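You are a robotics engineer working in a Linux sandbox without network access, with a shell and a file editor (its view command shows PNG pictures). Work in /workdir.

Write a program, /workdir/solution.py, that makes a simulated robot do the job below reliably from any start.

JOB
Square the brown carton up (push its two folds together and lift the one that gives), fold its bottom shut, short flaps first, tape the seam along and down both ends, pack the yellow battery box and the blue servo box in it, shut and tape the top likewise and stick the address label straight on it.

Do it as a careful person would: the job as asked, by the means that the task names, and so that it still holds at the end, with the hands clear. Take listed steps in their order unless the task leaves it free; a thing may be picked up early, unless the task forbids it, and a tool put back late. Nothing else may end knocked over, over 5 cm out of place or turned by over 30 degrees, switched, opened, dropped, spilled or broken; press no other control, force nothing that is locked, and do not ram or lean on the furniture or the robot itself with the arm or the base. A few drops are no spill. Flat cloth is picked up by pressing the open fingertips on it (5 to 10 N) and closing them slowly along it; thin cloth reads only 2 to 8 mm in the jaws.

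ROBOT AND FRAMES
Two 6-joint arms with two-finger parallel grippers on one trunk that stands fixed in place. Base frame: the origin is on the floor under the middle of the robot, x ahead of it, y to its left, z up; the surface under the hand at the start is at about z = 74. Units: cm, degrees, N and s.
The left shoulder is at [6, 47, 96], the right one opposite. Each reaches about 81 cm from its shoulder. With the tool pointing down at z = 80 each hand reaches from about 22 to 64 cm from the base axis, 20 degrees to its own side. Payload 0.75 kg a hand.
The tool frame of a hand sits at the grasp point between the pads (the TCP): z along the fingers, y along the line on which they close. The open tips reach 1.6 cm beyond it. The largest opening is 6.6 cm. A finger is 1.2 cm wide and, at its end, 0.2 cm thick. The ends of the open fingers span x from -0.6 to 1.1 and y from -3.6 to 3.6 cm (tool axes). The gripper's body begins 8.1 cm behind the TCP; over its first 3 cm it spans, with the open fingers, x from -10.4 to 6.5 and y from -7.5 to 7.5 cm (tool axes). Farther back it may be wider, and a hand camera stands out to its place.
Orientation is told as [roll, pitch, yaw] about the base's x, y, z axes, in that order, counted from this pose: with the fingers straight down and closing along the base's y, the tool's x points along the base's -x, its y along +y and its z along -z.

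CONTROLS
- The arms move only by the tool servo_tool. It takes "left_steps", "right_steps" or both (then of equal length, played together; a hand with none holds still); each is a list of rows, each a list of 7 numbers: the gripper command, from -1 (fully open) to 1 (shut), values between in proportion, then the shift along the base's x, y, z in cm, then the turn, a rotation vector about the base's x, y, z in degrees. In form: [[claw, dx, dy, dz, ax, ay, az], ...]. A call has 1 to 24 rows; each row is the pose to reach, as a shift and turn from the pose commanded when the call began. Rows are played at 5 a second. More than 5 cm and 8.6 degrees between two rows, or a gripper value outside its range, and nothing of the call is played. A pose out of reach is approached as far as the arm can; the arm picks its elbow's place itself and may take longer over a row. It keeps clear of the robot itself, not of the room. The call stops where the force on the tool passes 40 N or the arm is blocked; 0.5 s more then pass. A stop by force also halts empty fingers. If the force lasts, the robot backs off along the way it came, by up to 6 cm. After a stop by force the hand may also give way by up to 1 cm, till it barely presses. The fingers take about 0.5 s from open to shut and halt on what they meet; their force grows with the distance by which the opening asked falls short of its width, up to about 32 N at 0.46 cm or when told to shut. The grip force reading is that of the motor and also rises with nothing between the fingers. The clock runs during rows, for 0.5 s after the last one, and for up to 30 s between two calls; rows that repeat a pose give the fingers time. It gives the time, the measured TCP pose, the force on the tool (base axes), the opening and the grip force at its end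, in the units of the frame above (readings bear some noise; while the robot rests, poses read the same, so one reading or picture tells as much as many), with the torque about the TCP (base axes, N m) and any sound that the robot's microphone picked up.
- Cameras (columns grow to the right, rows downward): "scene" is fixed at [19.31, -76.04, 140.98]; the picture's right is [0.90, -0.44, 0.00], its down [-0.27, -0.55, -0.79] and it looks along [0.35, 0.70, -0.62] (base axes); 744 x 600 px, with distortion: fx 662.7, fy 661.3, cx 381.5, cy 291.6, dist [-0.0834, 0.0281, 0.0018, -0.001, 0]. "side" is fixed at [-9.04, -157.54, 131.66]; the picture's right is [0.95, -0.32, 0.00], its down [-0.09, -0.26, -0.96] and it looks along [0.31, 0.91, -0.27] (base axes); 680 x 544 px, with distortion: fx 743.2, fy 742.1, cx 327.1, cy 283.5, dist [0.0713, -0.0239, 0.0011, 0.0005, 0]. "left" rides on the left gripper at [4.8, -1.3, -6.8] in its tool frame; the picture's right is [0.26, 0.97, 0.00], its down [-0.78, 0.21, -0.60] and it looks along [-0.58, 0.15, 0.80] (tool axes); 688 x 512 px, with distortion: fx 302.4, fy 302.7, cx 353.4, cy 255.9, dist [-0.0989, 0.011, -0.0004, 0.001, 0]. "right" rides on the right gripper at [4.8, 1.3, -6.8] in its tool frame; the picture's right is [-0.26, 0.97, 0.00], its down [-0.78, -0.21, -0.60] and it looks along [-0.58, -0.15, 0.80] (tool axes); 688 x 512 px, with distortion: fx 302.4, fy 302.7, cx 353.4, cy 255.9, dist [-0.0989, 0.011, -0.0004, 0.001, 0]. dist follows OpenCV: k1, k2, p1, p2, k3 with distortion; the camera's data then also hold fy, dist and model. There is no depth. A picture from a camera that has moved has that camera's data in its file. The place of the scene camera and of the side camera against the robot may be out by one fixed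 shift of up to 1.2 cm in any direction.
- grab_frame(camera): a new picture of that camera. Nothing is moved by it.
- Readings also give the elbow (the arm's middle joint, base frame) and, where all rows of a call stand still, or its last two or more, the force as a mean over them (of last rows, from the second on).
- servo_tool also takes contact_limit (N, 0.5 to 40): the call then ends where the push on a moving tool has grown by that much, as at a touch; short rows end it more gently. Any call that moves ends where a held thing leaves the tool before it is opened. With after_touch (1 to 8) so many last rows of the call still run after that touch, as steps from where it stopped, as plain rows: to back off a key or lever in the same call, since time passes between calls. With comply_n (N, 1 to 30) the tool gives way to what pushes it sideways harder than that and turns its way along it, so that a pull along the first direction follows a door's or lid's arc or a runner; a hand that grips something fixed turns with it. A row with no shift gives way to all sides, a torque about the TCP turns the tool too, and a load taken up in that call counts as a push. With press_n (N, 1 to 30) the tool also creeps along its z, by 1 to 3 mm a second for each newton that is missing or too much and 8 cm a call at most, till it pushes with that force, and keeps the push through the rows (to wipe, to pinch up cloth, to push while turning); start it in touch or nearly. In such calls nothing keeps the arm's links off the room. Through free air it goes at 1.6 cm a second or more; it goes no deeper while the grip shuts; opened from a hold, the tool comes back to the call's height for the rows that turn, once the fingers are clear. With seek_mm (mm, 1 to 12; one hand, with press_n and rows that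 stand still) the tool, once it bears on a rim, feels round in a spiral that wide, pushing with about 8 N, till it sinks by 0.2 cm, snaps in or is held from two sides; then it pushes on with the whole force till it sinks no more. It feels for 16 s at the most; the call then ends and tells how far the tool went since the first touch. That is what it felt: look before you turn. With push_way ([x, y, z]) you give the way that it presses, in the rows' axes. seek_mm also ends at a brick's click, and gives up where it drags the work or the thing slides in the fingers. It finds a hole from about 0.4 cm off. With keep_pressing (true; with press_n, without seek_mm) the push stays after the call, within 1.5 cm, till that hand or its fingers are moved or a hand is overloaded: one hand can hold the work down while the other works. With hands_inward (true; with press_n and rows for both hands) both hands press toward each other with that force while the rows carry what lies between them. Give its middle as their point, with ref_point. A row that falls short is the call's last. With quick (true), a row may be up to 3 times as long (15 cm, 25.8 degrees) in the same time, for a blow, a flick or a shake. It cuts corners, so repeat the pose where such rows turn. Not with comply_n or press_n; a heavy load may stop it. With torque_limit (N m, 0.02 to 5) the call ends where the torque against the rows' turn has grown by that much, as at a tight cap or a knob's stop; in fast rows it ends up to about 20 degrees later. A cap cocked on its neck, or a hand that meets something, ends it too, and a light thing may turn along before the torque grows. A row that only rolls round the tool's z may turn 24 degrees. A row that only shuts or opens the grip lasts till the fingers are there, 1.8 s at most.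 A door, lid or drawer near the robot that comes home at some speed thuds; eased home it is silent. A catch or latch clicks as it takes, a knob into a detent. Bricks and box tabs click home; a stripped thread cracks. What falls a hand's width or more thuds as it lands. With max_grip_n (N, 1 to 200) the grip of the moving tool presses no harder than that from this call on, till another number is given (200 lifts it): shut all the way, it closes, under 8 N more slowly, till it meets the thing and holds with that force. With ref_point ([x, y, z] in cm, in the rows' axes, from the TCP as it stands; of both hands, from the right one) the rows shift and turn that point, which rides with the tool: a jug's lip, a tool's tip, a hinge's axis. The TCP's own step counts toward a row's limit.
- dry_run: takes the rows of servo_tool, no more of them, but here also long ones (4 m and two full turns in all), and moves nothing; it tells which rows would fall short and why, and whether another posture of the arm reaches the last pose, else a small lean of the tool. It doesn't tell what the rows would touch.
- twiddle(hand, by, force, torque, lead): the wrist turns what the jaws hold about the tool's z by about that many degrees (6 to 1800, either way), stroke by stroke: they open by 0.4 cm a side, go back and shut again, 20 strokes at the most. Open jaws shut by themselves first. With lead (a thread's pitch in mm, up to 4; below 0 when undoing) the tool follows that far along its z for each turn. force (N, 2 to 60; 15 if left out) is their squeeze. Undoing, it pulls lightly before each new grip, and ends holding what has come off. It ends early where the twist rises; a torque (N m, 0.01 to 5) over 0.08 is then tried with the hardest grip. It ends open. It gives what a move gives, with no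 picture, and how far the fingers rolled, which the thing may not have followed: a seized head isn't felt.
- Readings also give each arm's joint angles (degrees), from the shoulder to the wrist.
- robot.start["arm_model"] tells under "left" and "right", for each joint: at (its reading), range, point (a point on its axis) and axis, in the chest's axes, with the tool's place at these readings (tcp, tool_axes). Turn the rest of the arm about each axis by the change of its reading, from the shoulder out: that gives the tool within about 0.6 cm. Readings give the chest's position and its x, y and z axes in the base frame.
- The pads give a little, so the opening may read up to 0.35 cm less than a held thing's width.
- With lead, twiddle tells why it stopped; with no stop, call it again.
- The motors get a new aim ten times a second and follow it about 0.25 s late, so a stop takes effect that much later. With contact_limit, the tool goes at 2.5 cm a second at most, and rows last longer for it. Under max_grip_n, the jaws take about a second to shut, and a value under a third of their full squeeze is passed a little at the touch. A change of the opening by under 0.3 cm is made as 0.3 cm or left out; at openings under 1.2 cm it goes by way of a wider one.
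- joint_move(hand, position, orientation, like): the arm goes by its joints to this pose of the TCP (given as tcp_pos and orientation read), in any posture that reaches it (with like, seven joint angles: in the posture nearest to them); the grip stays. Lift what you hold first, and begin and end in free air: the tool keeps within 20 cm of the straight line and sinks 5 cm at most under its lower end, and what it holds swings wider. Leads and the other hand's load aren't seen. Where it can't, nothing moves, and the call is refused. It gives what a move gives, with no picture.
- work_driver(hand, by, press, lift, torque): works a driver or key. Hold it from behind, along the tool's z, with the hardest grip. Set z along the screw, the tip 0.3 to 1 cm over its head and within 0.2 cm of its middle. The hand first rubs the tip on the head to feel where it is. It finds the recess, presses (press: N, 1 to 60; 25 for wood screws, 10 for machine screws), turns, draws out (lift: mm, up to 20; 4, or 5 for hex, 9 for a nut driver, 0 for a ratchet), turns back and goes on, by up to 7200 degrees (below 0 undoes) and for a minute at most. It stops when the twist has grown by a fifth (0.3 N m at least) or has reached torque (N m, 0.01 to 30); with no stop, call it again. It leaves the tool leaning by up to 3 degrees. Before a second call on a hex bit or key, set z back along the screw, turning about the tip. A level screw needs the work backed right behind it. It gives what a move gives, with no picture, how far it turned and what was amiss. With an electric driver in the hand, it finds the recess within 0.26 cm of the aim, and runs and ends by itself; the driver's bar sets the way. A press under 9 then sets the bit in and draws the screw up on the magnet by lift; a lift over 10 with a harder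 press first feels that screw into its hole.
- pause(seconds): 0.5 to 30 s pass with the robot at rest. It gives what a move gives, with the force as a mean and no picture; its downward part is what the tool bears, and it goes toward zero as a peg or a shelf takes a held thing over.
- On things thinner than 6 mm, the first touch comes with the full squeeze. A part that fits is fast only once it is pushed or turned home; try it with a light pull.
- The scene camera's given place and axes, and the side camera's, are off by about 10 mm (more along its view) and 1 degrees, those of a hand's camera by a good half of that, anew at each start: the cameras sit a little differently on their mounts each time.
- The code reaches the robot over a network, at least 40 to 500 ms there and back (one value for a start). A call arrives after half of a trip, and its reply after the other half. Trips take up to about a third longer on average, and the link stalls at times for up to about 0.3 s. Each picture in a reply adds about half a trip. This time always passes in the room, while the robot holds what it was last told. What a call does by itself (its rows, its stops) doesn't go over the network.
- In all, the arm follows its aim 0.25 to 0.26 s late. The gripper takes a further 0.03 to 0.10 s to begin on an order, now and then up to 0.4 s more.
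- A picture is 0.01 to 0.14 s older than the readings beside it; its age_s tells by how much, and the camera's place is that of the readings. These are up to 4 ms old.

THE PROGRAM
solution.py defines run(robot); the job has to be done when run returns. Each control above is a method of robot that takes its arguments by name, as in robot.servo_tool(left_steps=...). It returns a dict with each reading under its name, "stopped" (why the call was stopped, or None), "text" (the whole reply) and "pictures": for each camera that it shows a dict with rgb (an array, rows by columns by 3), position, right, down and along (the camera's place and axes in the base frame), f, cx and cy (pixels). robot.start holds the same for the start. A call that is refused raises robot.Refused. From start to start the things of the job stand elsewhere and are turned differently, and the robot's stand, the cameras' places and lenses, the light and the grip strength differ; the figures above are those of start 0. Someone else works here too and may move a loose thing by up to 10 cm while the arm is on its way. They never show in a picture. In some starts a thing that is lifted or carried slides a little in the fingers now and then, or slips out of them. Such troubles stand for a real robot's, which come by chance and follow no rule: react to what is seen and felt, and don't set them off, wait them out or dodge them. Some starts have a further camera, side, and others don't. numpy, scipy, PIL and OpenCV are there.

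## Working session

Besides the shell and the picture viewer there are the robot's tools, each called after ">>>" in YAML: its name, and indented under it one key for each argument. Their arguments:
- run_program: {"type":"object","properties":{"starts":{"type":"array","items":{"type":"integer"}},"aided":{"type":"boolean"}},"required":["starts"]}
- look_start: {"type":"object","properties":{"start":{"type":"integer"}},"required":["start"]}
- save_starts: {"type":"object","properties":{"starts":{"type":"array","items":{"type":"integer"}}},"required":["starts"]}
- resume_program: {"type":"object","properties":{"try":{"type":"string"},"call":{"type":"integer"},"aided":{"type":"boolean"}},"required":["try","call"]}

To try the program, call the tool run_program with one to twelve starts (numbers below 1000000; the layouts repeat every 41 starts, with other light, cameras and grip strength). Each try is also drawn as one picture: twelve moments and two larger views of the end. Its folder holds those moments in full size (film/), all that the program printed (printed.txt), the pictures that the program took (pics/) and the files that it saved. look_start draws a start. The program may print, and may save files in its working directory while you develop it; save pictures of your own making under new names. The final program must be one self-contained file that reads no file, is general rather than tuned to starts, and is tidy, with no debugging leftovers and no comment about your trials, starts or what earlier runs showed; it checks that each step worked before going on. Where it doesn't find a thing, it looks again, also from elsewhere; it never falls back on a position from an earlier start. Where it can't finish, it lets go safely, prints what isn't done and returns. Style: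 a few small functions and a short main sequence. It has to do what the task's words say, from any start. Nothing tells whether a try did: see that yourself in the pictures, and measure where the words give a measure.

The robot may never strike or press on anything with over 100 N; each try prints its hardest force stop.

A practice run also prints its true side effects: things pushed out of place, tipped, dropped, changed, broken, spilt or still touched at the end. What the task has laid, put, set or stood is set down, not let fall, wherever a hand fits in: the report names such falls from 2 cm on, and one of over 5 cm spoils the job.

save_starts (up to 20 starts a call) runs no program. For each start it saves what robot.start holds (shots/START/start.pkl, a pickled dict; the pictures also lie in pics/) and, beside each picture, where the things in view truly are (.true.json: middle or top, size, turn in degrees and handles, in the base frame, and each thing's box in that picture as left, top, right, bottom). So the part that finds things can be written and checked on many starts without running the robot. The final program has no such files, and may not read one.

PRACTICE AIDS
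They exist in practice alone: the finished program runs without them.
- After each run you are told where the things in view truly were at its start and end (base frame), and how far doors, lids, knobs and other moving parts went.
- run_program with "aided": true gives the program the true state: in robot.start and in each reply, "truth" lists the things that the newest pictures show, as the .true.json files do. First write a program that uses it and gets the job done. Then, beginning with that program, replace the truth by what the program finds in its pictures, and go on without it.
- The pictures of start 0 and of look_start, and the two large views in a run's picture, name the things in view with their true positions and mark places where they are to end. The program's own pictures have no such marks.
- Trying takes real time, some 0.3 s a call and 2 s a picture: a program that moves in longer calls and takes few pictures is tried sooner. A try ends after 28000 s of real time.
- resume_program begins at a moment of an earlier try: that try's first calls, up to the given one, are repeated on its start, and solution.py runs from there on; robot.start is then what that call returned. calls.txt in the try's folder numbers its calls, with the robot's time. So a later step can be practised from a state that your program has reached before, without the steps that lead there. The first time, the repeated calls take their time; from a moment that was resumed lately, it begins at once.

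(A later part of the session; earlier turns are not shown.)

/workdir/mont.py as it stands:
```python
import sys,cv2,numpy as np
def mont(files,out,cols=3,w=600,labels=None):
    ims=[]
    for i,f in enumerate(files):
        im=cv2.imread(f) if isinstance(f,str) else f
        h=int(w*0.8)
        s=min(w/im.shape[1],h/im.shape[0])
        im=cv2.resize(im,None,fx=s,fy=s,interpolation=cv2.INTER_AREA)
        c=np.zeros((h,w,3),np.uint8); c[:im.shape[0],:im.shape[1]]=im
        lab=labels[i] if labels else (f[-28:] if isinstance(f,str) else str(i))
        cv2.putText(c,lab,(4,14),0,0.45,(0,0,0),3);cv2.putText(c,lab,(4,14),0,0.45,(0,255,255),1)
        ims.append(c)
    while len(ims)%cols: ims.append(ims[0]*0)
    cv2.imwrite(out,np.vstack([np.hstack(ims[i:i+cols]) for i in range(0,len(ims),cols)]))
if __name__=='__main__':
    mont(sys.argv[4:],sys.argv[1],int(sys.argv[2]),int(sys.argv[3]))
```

View /workdir/v/a.png

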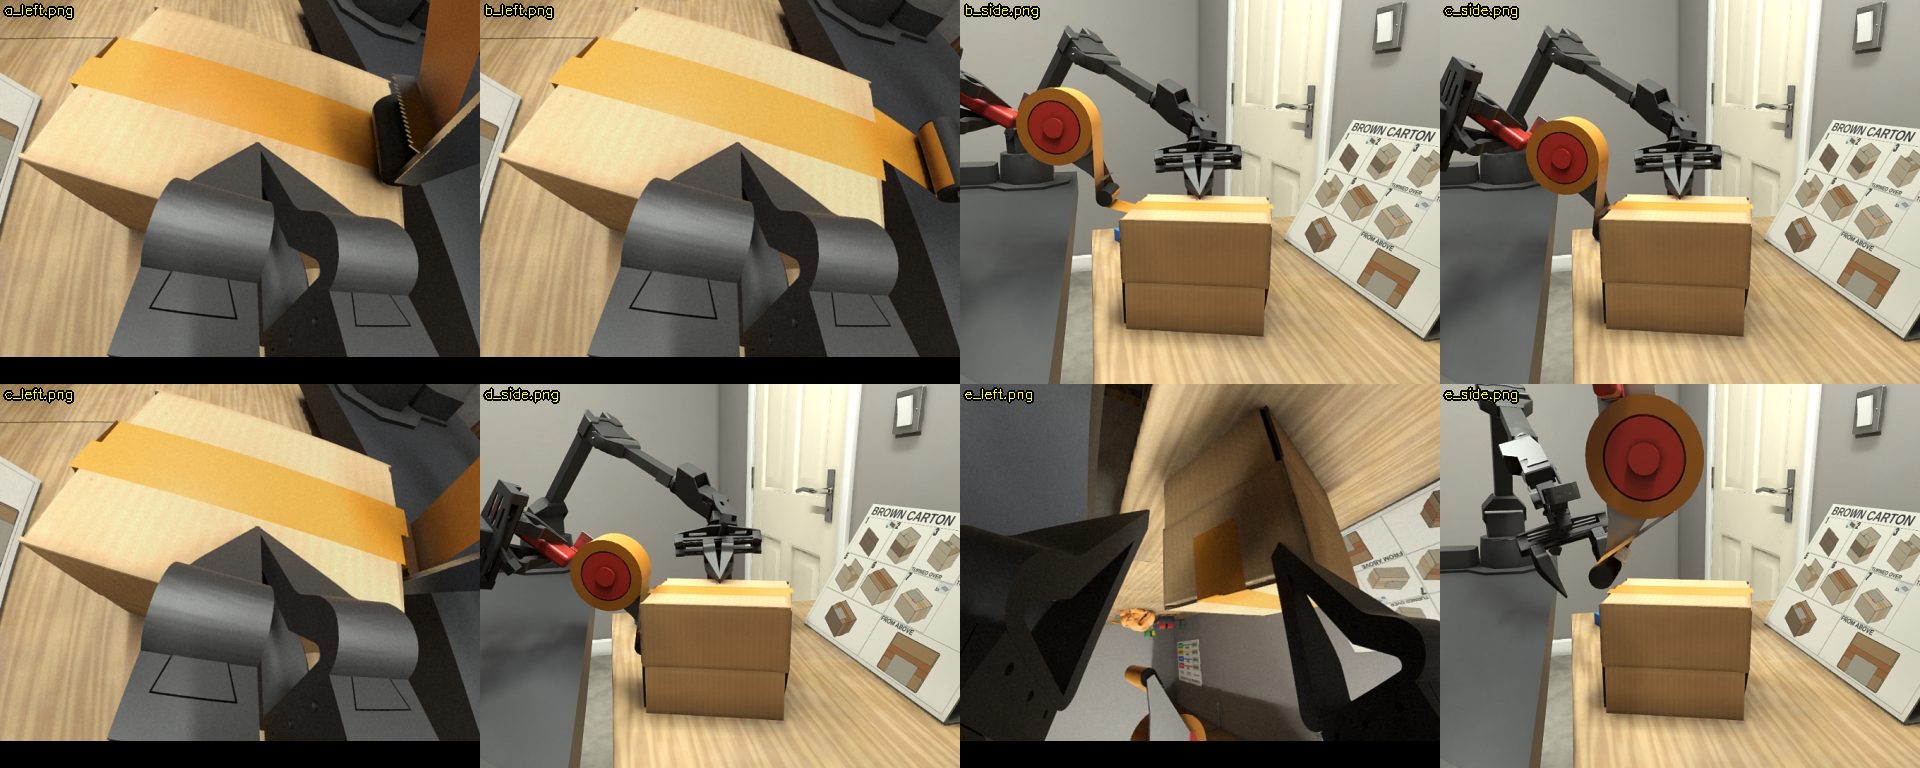

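```bash
cd /workdir; ls; cat b.sh l.sh
```

```text
b.sh
cam.py
crop.py
dev.py
e.py
fit.py
gun.py
k2.py
kin.py
l.sh
lay.py
lib.py
mont.py
off.py
pics
runs
shots
solution.py
start0
summ.py
tp.py
v
#!/bin/bash
cd /workdir; cat lib.py cam.py dev.py "$@" > solution.py; python3 -c "import solution"
#!/bin/bash
# l.sh [cols w glob...] : print the last run's log, make a montage
cd /workdir; d=$(ls -d runs/* | sort -V | tail -1); echo $d; cat $d/log.txt | cut -c1-${CUT:-200}
if [ -n "$1" ]; then c=$1; w=$2; shift 2; cd $d; python3 /workdir/mont.py /workdir/v/a.png $c $w $(eval ls -tr $@); fi
```

```bash
cd /workdir; cat lib.py cam.py dev.py gun.py tp.py e.py
```

```text
import numpy as np
import cv2
from scipy.spatial.transform import Rotation

DOWN = np.diag([-1.0, 1.0, -1.0])      # tool axes with the fingers straight down
X, Y, UP = np.eye(3)
OPEN, SHUT = -1.0, 1.0
FRICTION = np.array([0.25, 1.0, 0.6, 0, 0.3, 0])   # degrees by which each joint trails its command
JOINT_MIN = np.array([-175, -104, 16, -175, -105, -175])
JOINT_MAX = np.array([175, 70, 178, 175, 126, 175])


def unit(v):
    v = np.asarray(v, float)
    return v / np.linalg.norm(v)


def turn(axis, deg):
    return Rotation.from_rotvec(unit(axis) * np.radians(deg)).as_matrix()


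def rotvec(R):
    return np.degrees(Rotation.from_matrix(R).as_rotvec())


def tool(z, y):
    """Tool axes with the fingers along z, closing along y."""
    z = unit(z)
    y = unit(np.asarray(y, float) - z * np.dot(y, z))
    return np.column_stack([np.cross(y, z), y, z])


def joints(side, p, R, near=None):
    """Joint angles (waist, shoulder, elbow, roll, pitch, roll) for a pose, or None."""
    s = 1 if side == 'right' else -1
    w = np.asarray(p) - 20 * R[:, 2] - [6, -47 * s, 96]
    a1 = np.arctan2(w[1], w[0])
    r, upper = np.hypot(w[0], w[1]), np.hypot(5.95, 30)
    d = np.hypot(r, w[2])
    c = (d * d - upper ** 2 - 900) / (60 * upper)
    if abs(c) > 1:
        return None
    bend, off = np.arccos(c), np.arctan2(5.95, 30)
    a2 = np.arctan2(r, w[2]) - np.arctan2(30 * np.sin(bend), upper + 30 * np.cos(bend)) - off
    a3 = bend + off
    M = (turn(UP, np.degrees(a1)) @ turn([0, 1, 0], np.degrees(a2 + a3))).T @ R
    a5 = np.arccos(np.clip(M[2, 2], -1, 1))
    a4, a6 = np.arctan2(M[1, 2], M[0, 2]), np.arctan2(M[2, 1], -M[2, 0])
    both = [np.degrees([a1, a2, a3, a4, a5, a6]), np.degrees([a1, a2, a3, a4 + np.pi, -a5, a6 + np.pi])]
    both = [((q + 180) % 360 - 180) * [s, 1, 1, s, 1, s] for q in both]
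    return both[0] if near is None else min(both, key=lambda q: np.abs(q - near).sum())


def forward(side, q):
    """The tool's pose at these joint angles."""
    s = 1 if side == 'right' else -1
    a1, a2, a3, a4, a5, a6 = q * np.array([s, 1, 1, s, 1, s])
    upper = turn(UP, a1) @ turn(Y, a2)
    fore = upper @ turn(Y, a3)
    R = fore @ turn(UP, a4) @ turn(Y, a5) @ turn(UP, a6)
    return np.array([6, -47 * s, 96]) + upper @ [5.95, 0, 30] + 30 * fore[:, 2] + 20 * R[:, 2], R


def slack(side, p, R):
    """How many degrees the nearest joint is from its end at this pose (below 0: out of reach)."""
    q = joints(side, p, R)
    return -99.0 if q is None else min(np.min(q - JOINT_MIN), np.min(JOINT_MAX - q))


class Arm:
    def __init__(self, side):
        self.side = side
        self.grip = OPEN
        self.aim_p = self.aim_R = None

    def read(self, r):
        s = self.side
        self.p = np.array(r[s + '_tcp_pos'], float)
        self.R = Rotation.from_euler('xyz', r[s + '_orientation'], degrees=True).as_matrix() @ DOWN
        self.force = np.array(r.get(s + '_mean force', r[s + '_force']), float)
        self.torque = np.array(r[s + '_ft_torque'], float)
        self.width = r[s + '_width']
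        self.q = np.delete(np.array(r[s + '_joint angles'], float), 2)
        if self.aim_p is None:
            self.rest()

    def rest(self):
        """Aim and command are where the tool is."""
        self.aim_p = self.cmd_p = self.p
        self.aim_R = self.cmd_R = self.R
        self.lead = np.zeros(6)

    def sync(self):
        """In free air, what the tool misses its aim by is an error in the command: the next move makes up for it."""
        self.cmd_p = self.cmd_p + self.p - self.aim_p
        self.cmd_R = self.R @ self.aim_R.T @ self.cmd_R

    def rows(self, path, lead):
        """Rows for servo_tool; with lead, each joint is sent ahead by what its friction holds it back."""
        rows, p0, R0 = [], self.cmd_p, self.cmd_R
        q0 = joints(self.side, self.aim_p, self.aim_R, self.q)
        for p, R, grip in path:
            self.aim_p, self.aim_R, self.grip = p, R, grip
            q = joints(self.side, p, R, q0)
            if q is not None:
                if lead and q0 is not None:
                    self.lead = np.clip(self.lead + 8 * FRICTION * (q - q0), -FRICTION, FRICTION)
                p, R = forward(self.side, q + self.lead)
            self.cmd_p, self.cmd_R, q0 = p, R, q
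            rows.append([float(grip), *map(float, p - p0), *map(float, rotvec(R @ R0.T))])
        return rows


class Bot:
    def __init__(self, robot):
        self.robot = robot
        self.L, self.R = Arm('left'), Arm('right')
        self.calls = 0
        self.last = robot.start
        if 'left_tcp_pos' in robot.start:
            self.note(robot.start)

    def note(self, r):
        self.last = r
        self.L.read(r)
        self.R.read(r)
        return r

    def call(self, name, **kw):
        self.calls += 1
        return getattr(self.robot, name)(**kw)

    def pause(self, s=0.5):
        return self.note(self.call('pause', seconds=s))

    def grab(self, camera):
        self.seen = self.call('grab_frame', camera=camera)
        return self.seen['pictures'][camera]

    def play(self, paths, free=False, lead=True, **kw):
        """paths: {arm: [(p, R, grip), ...]}, one pose a row. Gives the reason of a stop, or None."""
        n = max(len(v) for v in paths.values())
        paths = {a: list(v) + [v[-1]] * (n - len(v)) for a, v in paths.items()}
        for a, v in paths.items():
            for k, (p, R, g) in enumerate(v):
                if slack(a.side, p, R) < 0:
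                    print('REACH', a.side, k, len(v), p, R[:, 2], joints(a.side, p, R))
                    break
        feels = 'press_n' in kw or 'comply_n' in kw
        for i in range(0, n, 24):
            rows = {a.side + '_steps': a.rows(v[i:i + 24], lead and not feels) for a, v in paths.items()}
            r = self.note(self.call('servo_tool', **rows, **kw))
            why = r['stopped'] or ('out of reach' if 'out of reach' in r['text'] else None)
            if why:
                'changed by as much' in why or print('STOP', self.calls, why[:150], [l[:200] for l in r['text'].split('\n') if 'reach' in l])
            if why or feels:
                for a in paths:
                    a.rest()
            if why:
                return why
        if free:
            for a in paths:
                a.sync()
        return None

    def go(self, goals, step=2.5, ang=5.5, **kw):
        """goals: {arm: [(p, R, grip), ...]}: way points that the arms pass together (None keeps a value)."""
        now = {a: (a.aim_p, a.aim_R, a.grip) for a in goals}
        paths = {a: [] for a in goals}
        for k in range(max(len(v) for v in goals.values())):
            to = {}
            for a, v in goals.items():
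                g = tuple(v[min(k, len(v) - 1)]) + (None,) * 3
                to[a] = [now[a][i] if g[i] is None else np.asarray(g[i], float) for i in range(3)]
            n = max(max(np.linalg.norm(to[a][0] - now[a][0]) / step,
                        np.linalg.norm(rotvec(to[a][1] @ now[a][1].T)) / ang) for a in goals)
            n = max(1, int(np.ceil(n - 1e-6)))
            for a in goals:
                (p0, R0, _), (p1, R1, g) = now[a], to[a]
                w = np.radians(rotvec(R1 @ R0.T))
                paths[a] += [(p0 + (p1 - p0) * t, Rotation.from_rotvec(w * t).as_matrix() @ R0, float(g))
                             for t in np.arange(1, n + 1) / n]
            now = to
        return self.play(paths, **kw)

    def move(self, arm, p=None, R=None, grip=None, **kw):
        return self.go({arm: [(p, R, grip)]}, **kw)

    def travel(self, goals, **kw):
        """goals: {arm: (p, R, grip)}: a free move in which each joint turns evenly."""
        ends = {}
        for a, (p, R, grip) in goals.items():
            q0 = joints(a.side, a.aim_p, a.aim_R, a.q)
            ends[a] = (a.q if q0 is None else q0, joints(a.side, p, R), a.grip if grip is None else grip)
        n = 1
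        while True:
            paths = {a: [(*forward(a.side, q0 + (q1 - q0) * k / n), g) for k in range(n + 1)]
                     for a, (q0, q1, g) in ends.items()}
            if all(np.linalg.norm(s[0] - t[0]) < 3 and np.linalg.norm(rotvec(s[1] @ t[1].T)) < 6
                   for v in paths.values() for s, t in zip(v, v[1:])):
                return self.play({a: v[1:] for a, v in paths.items()}, free=True, **kw)
            n += 1

    def press(self, arm, force, way=-UP, rows=12, keep=False):
        """The tool creeps along the way until it pushes with that force."""
        return self.play({arm: [(arm.aim_p, arm.aim_R, arm.grip)] * rows}, press_n=force,
                         push_way=[float(v) for v in unit(way)], keep_pressing=keep)


class View:
    """A picture with its camera: projects points and casts rays, in the base frame."""

    def __init__(self, pic):
        self.rgb = np.asarray(pic['rgb'])
        self.p = np.array(pic['position'], float)
        u, _, vt = np.linalg.svd(np.column_stack([pic['right'], pic['down'], pic['along']]))
        self.R = u @ vt
        self.K = np.array([[pic['f'], 0, pic['cx']], [0, pic.get('fy', pic['f']), pic['cy']], [0, 0, 1.0]])
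        self.dist = np.array(pic.get('dist', np.zeros(5)), float)

    def project(self, P):
        c = (np.asarray(P, float) - self.p) @ self.R
        z = np.maximum(c[..., 2], 1e-3)
        x, y = c[..., 0] / z, c[..., 1] / z
        k1, k2, p1, p2, k3 = self.dist
        r2 = np.minimum(x * x + y * y, 3.0)
        k = 1 + r2 * (k1 + r2 * (k2 + r2 * k3))
        xd = x * k + 2 * p1 * x * y + p2 * (r2 + 2 * x * x)
        yd = y * k + p1 * (r2 + 2 * y * y) + 2 * p2 * x * y
        return np.stack([self.K[0, 0] * xd + self.K[0, 2], self.K[1, 1] * yd + self.K[1, 2]], -1)

    def rays(self, uv):
        uv = np.asarray(uv, float)
        stop = (cv2.TERM_CRITERIA_COUNT, 25, 0)
        n = cv2.undistortPointsIter(uv.reshape(-1, 1, 2), self.K, self.dist, None, None, stop).reshape(uv.shape)
        return np.concatenate([n, np.ones(uv.shape[:-1] + (1,))], -1) @ self.R.T

    def on_plane(self, uv, point, normal=UP):
        d = self.rays(uv)
        return self.p + d * (np.dot(np.asarray(point, float) - self.p, normal) / (d @ normal))[..., None]

    def at_height(self, uv, z):
        return self.on_plane(uv, [0, 0, z])

    def sample(self, P, image=None):
        uv = self.project(P).astype(np.float32)
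        return cv2.remap(self.rgb if image is None else image, uv[..., 0], uv[..., 1], cv2.INTER_LINEAR)

# ---------------------------------------------------------------- development helpers
import pickle, os
np.set_printoptions(precision=2, suppress=True, linewidth=160)
CAMT = {'left': (np.array([4.8, -1.3, -6.8]), np.array([[0.26, 0.97, 0], [-0.78, 0.21, -0.6], [-0.58, 0.15, 0.8]]).T),
        'right': (np.array([4.8, 1.3, -6.8]), np.array([[-0.26, 0.97, 0], [-0.78, -0.21, -0.6], [-0.58, -0.15, 0.8]]).T)}
def truth(b, r=None):
    r = r or b.last
    return {t['name'].replace('brown carton ', ''): t for t in r.get('truth', [])}
def st(b, tag='', arms='LR'):
    s = f'[{b.calls}] {tag} {str(b.last.get("stopped") or "")[:70]}'
    for n in arms:
        a = getattr(b, n)
        s += f'\n    {n} p={a.p} aim-p={a.aim_p - a.p} dR={rotvec(a.aim_R @ a.R.T).round(1)} F={a.force.round(1)} T={a.torque} w={a.width} q={a.q.round().astype(int)}'
    snd = [l for l in b.last['text'].split('\n') if not l.startswith(('left_', 'right_', 'chest', 'time_s', 'right joints', 'left joints', 'stopped in'))]
    print(s, snd or '')
def snap(b, tag, cams=('scene',)):
    for c in cams:
        pic = b.grab(c)
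        cv2.imwrite(f'{tag}_{c}.png', pic['rgb'][..., ::-1])
        pickle.dump((pic, b.last, b.seen.get('truth')), open(f'{tag}_{c}.pkl', 'wb'))
def tr(b, tag='', what=('brown carton',), r=None):
    T = truth(b, r)
    s = tag
    for n, t in sorted(T.items()):
        if 'now' in t: s += f' | {"".join(w[0] for w in n.split())} {t["now"]:.1f}'
    for n in what:
        if n in T: t = T[n]; s += f' || {n} {t.get("centre", t.get("top"))} yaw {t["yaw"]} tilt {t.get("tilt")} z {t.get("foot_top_z")}'
    print(s)
def ckpt(b, tag, **extra):
    pickle.dump(dict(L=b.L.__dict__, R=b.R.__dict__, calls=b.calls, extra=extra), open(f'ck_{tag}.pkl', 'wb'))
    print('CKPT', tag, 'call', b.calls)
def restore(b, path):
    d = pickle.load(open('/workdir/runs/' + path, 'rb'))
    b.L.__dict__.update(d['L']); b.R.__dict__.update(d['R']); b.calls = d['calls']
    for a in (b.L, b.R):
        if 'cmd_p' not in d[a.side[0].upper()]: a.cmd_p, a.cmd_R, a.lead = a.aim_p, a.aim_R, np.zeros(6)
    return d['extra']
def look_pose(side, at, frm, yhint):
    """tool pose that puts the hand camera at frm, looking to at"""
    c, C = CAMT[side]
    u, _, vt = np.linalg.svd(C); C = u @ vt
    W = tool(np.array(at, float) - frm, yhint); W = np.column_stack([W[:, 1], -W[:, 0], W[:, 2]])
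    R = W @ C.T
    return np.array(frm) - R @ c, R
import builtins
def print(*a, **k):
    with open('log.txt', 'a') as f: builtins.print(*a, file=f, **k)

def sf(b, tag=''):
    T = truth(b); c = T.get('brown carton', {})
    print(f'[{b.calls}] {tag} {str(b.last.get("stopped") or "")[:50]} L{b.L.p} F{b.L.force.round()} R{b.R.p} F{b.R.force.round()} ang {[T[n]["now"] for n in ("left wall", "right wall") if n in T]} {c.get("centre")} {c.get("yaw")} tilt {c.get("tilt")}')

def frame(b):
    t = truth(b)['brown carton']; a = np.radians(t['yaw']); u = np.array([np.cos(a), np.sin(a), 0])
    return np.array([*t['centre'][:2], 74.0]), u, np.cross(UP, u)
def frame(b):
    T = truth(b)
    if 'brown carton' not in T:
        for cam in ('scene', 'right', 'left'):
            b.grab(cam); b.pause(); T = truth(b)
            if 'brown carton' in T: break
    t = T['brown carton']; a = np.radians(t['yaw']); u = np.array([np.cos(a), np.sin(a), 0])
    return np.array([*t['centre'][:2], 74.0]), u, np.cross(UP, u)
TIP = np.array([0, 0, 1.6])
def down(b, a, d=4.5):
    b.move(a, a.aim_p - d * UP, step=0.4, contact_limit=4, lead=False)
ROLLER = np.array([14.15, -5.05, 0])
def gun_R(psi, phi):
    s = turn(UP, psi) @ X; f = np.radians(phi)
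    gx = np.cos(f) * s - np.sin(f) * UP; gy = np.sin(f) * s + np.cos(f) * UP
    return np.column_stack([gx, gy, np.cross(gx, gy)])
def gt(b, tag=''):
    t = truth(b).get('red tape gun'); print(f'[{b.calls}]', tag, b.R.p, b.R.force.round(1), b.R.torque, b.R.width, t and (t['centre'], t['yaw'], t['tilt'], t['foot_top_z']), [(n, v) for n, v in truth(b).items() if 'tape' in n and 'gun' not in n] or '', [l for l in b.last['text'].split('\n') if 'sound' in l or 'hear' in l] or '')
def body(b):
    """centre (at table), u, w (front wall -> back wall, horizontal) of a standing carton"""
    T = truth(b)
    if not all(n in T for n in ('left wall', 'right wall')):
        for cam in ('scene', 'side', 'right', 'left'):
            b.grab(cam)
        b.pause(); T = truth(b)
    l, r = np.array(T['left wall']['centre']), np.array(T['right wall']['centre'])
    u = unit((r - l) * [1, 1, 0]); c = (l + r) / 2
    return c, u, np.cross(UP, u)
def G(w): return 1 - 2 * w / 6.6
FLIP = np.diag([-1.0, -1.0, 1.0])
def best(a, poses):
    """the poses, or the same with the hand rolled half a turn, whichever is better for the joints"""
    def cost(ps):
        qs = [joints(a.side, p[0], p[1]) for p in ps]
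        if any(q is None for q in qs): return 1e9
        return max(abs(q[5]) for q in qs) + max([np.abs(q - r).max() for q, r in zip(qs, qs[1:])] + [0])
    return min([poses, [(p[0], p[1] @ FLIP, *p[2:]) for p in poses]], key=cost)
def hold(b, a, depth, touch=4, way=-UP):
    """touch, then command a known depth further"""
    b.press(a, touch, way, rows=8); p = a.p
    b.move(a, a.aim_p + depth * way, step=0.6, lead=False)
    return p
def bear(b, a, force, way=-UP, most=5):
    """the tool goes on along the way until it pushes with that force"""
    gone = 0
    while gone < most:
        miss = force + a.force @ way
        if miss < 0.5 and gone: break
        d = float(np.clip(miss / 10, 0.3, 1.0)); gone += d
        if b.move(a, a.aim_p + d * way, step=0.5): break
    return a.p
GR = turn(Y, -38) @ DOWN @ FLIP; GRIP = np.array([-5.2, -1.7, 0]) + 0.5 * GR[:, 2]
def troller(b):
    t = truth(b)['red tape gun']; return np.array(t['centre']) + b.R.R @ GR.T @ ROLLER, t['foot_top_z'][0]
def extra(b):
    return [l for l in b.last['text'].split('\n') if not l.startswith(('left', 'right', 'chest', 'time_s', 'stopped in', 'stops so'))] or ''
class Job:
    def __init__(s, b):
        s.b = b; c, u, w = body(b); s.u = -u; s.w = np.cross(UP, s.u); s.psi = np.degrees(np.arctan2(s.u[1], s.u[0])); s.top = c + 4.9 * UP
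    def at(s, al, up, phi=78, side=0):
        G = gun_R(s.psi, phi); return s.top + al * s.u + up * UP + side * s.w + G @ (GRIP - ROLLER), G @ GR
    def rep(s, tag):
        b = s.b; R = b.R; p, z = troller(b); d = p - s.top
        print(f'[{b.calls}] {tag} roller al {d @ s.u:.1f} side {d @ s.w:.1f} up {d[2]:.1f} ({z + 1.2 - s.top[2]:.1f}) F {R.force @ s.u:.1f} {R.force @ s.w:.1f} {R.force[2]:.1f} w {R.width} q {R.q.round()} carton {body(b)[0]}', extra(b))
    def go(s, *p, **k):
        s.b.go({s.b.R: [s.at(*a) for a in p]}, lead=False, **{'step': 0.6, 'ang': 3, **k}); s.rep(p[-1])
def run(robot):
    b = Bot(robot); L, R = b.L, b.R
    restore(b, '062_start13/ck_a.pkl'); b.grab('side'); b.pause()
    j = Job(b)
    j.go((14.5, 2), (14.5, -3.5), step=1.5)
    j.go((10, -3.5)); j.go((10, 4), (8, 4)); j.go((7, 1.5)); j.go((1, 0.7, 75))
    z = L.p[2]; p = L.aim_p.copy(); p[2] = z + 2; b.move(L, p, step=0.7)
    p = j.top + 0 * j.u + 5.3 * j.w - L.aim_R @ [-0.6, 0, 1.6]; p[2] = z + 2; b.move(L, p); bear(b, L, 18); tr(b, 'L aside')
    for al in (-3, -6, -9, -10.5, -11.5): j.go((al, 0.3, 72), step=1)
    snap(b, 'a', ['left']); ckpt(b, 'a')
    j.go((-12.5, 2, 72)); j.go((-13.5, 2, 60), (-14, 1.5, 45), (-14.5, 1, 28), step=1); snap(b, 'b', ['left', 'side']); ckpt(b, 'b')
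    j.go((-14.5, -1, 28))
    for al in (-13, -12, -11, -10, -9):
        j.go((al, -1, 28))
    snap(b, 'c', ['side', 'left'])
    for up in (-3, -5, -7): j.go((-9, up, 28))
    snap(b, 'd', ['side']); ckpt(b, 'c')
    j.go((-15, -6.5, 28))
    j.go((-18, 0, 40)); j.go((-18, 6, 60))
    b.move(L, L.aim_p + 9 * UP + 8 * j.w, free=True)
    c = j.top - 4.9 * UP; at_ = c - 10 * j.u + 2 * UP; frm = c - 22 * j.u + 10 * j.w + 8 * UP
    j.go((-5, 8, 78, -20), step=2.5)
    p, Rm = look_pose('left', at_, frm, np.cross(UP, at_ - frm)); b.travel({L: (p + 6 * UP, Rm, OPEN)}); b.move(L, p); snap(b, 'e', ['left', 'side'])
```

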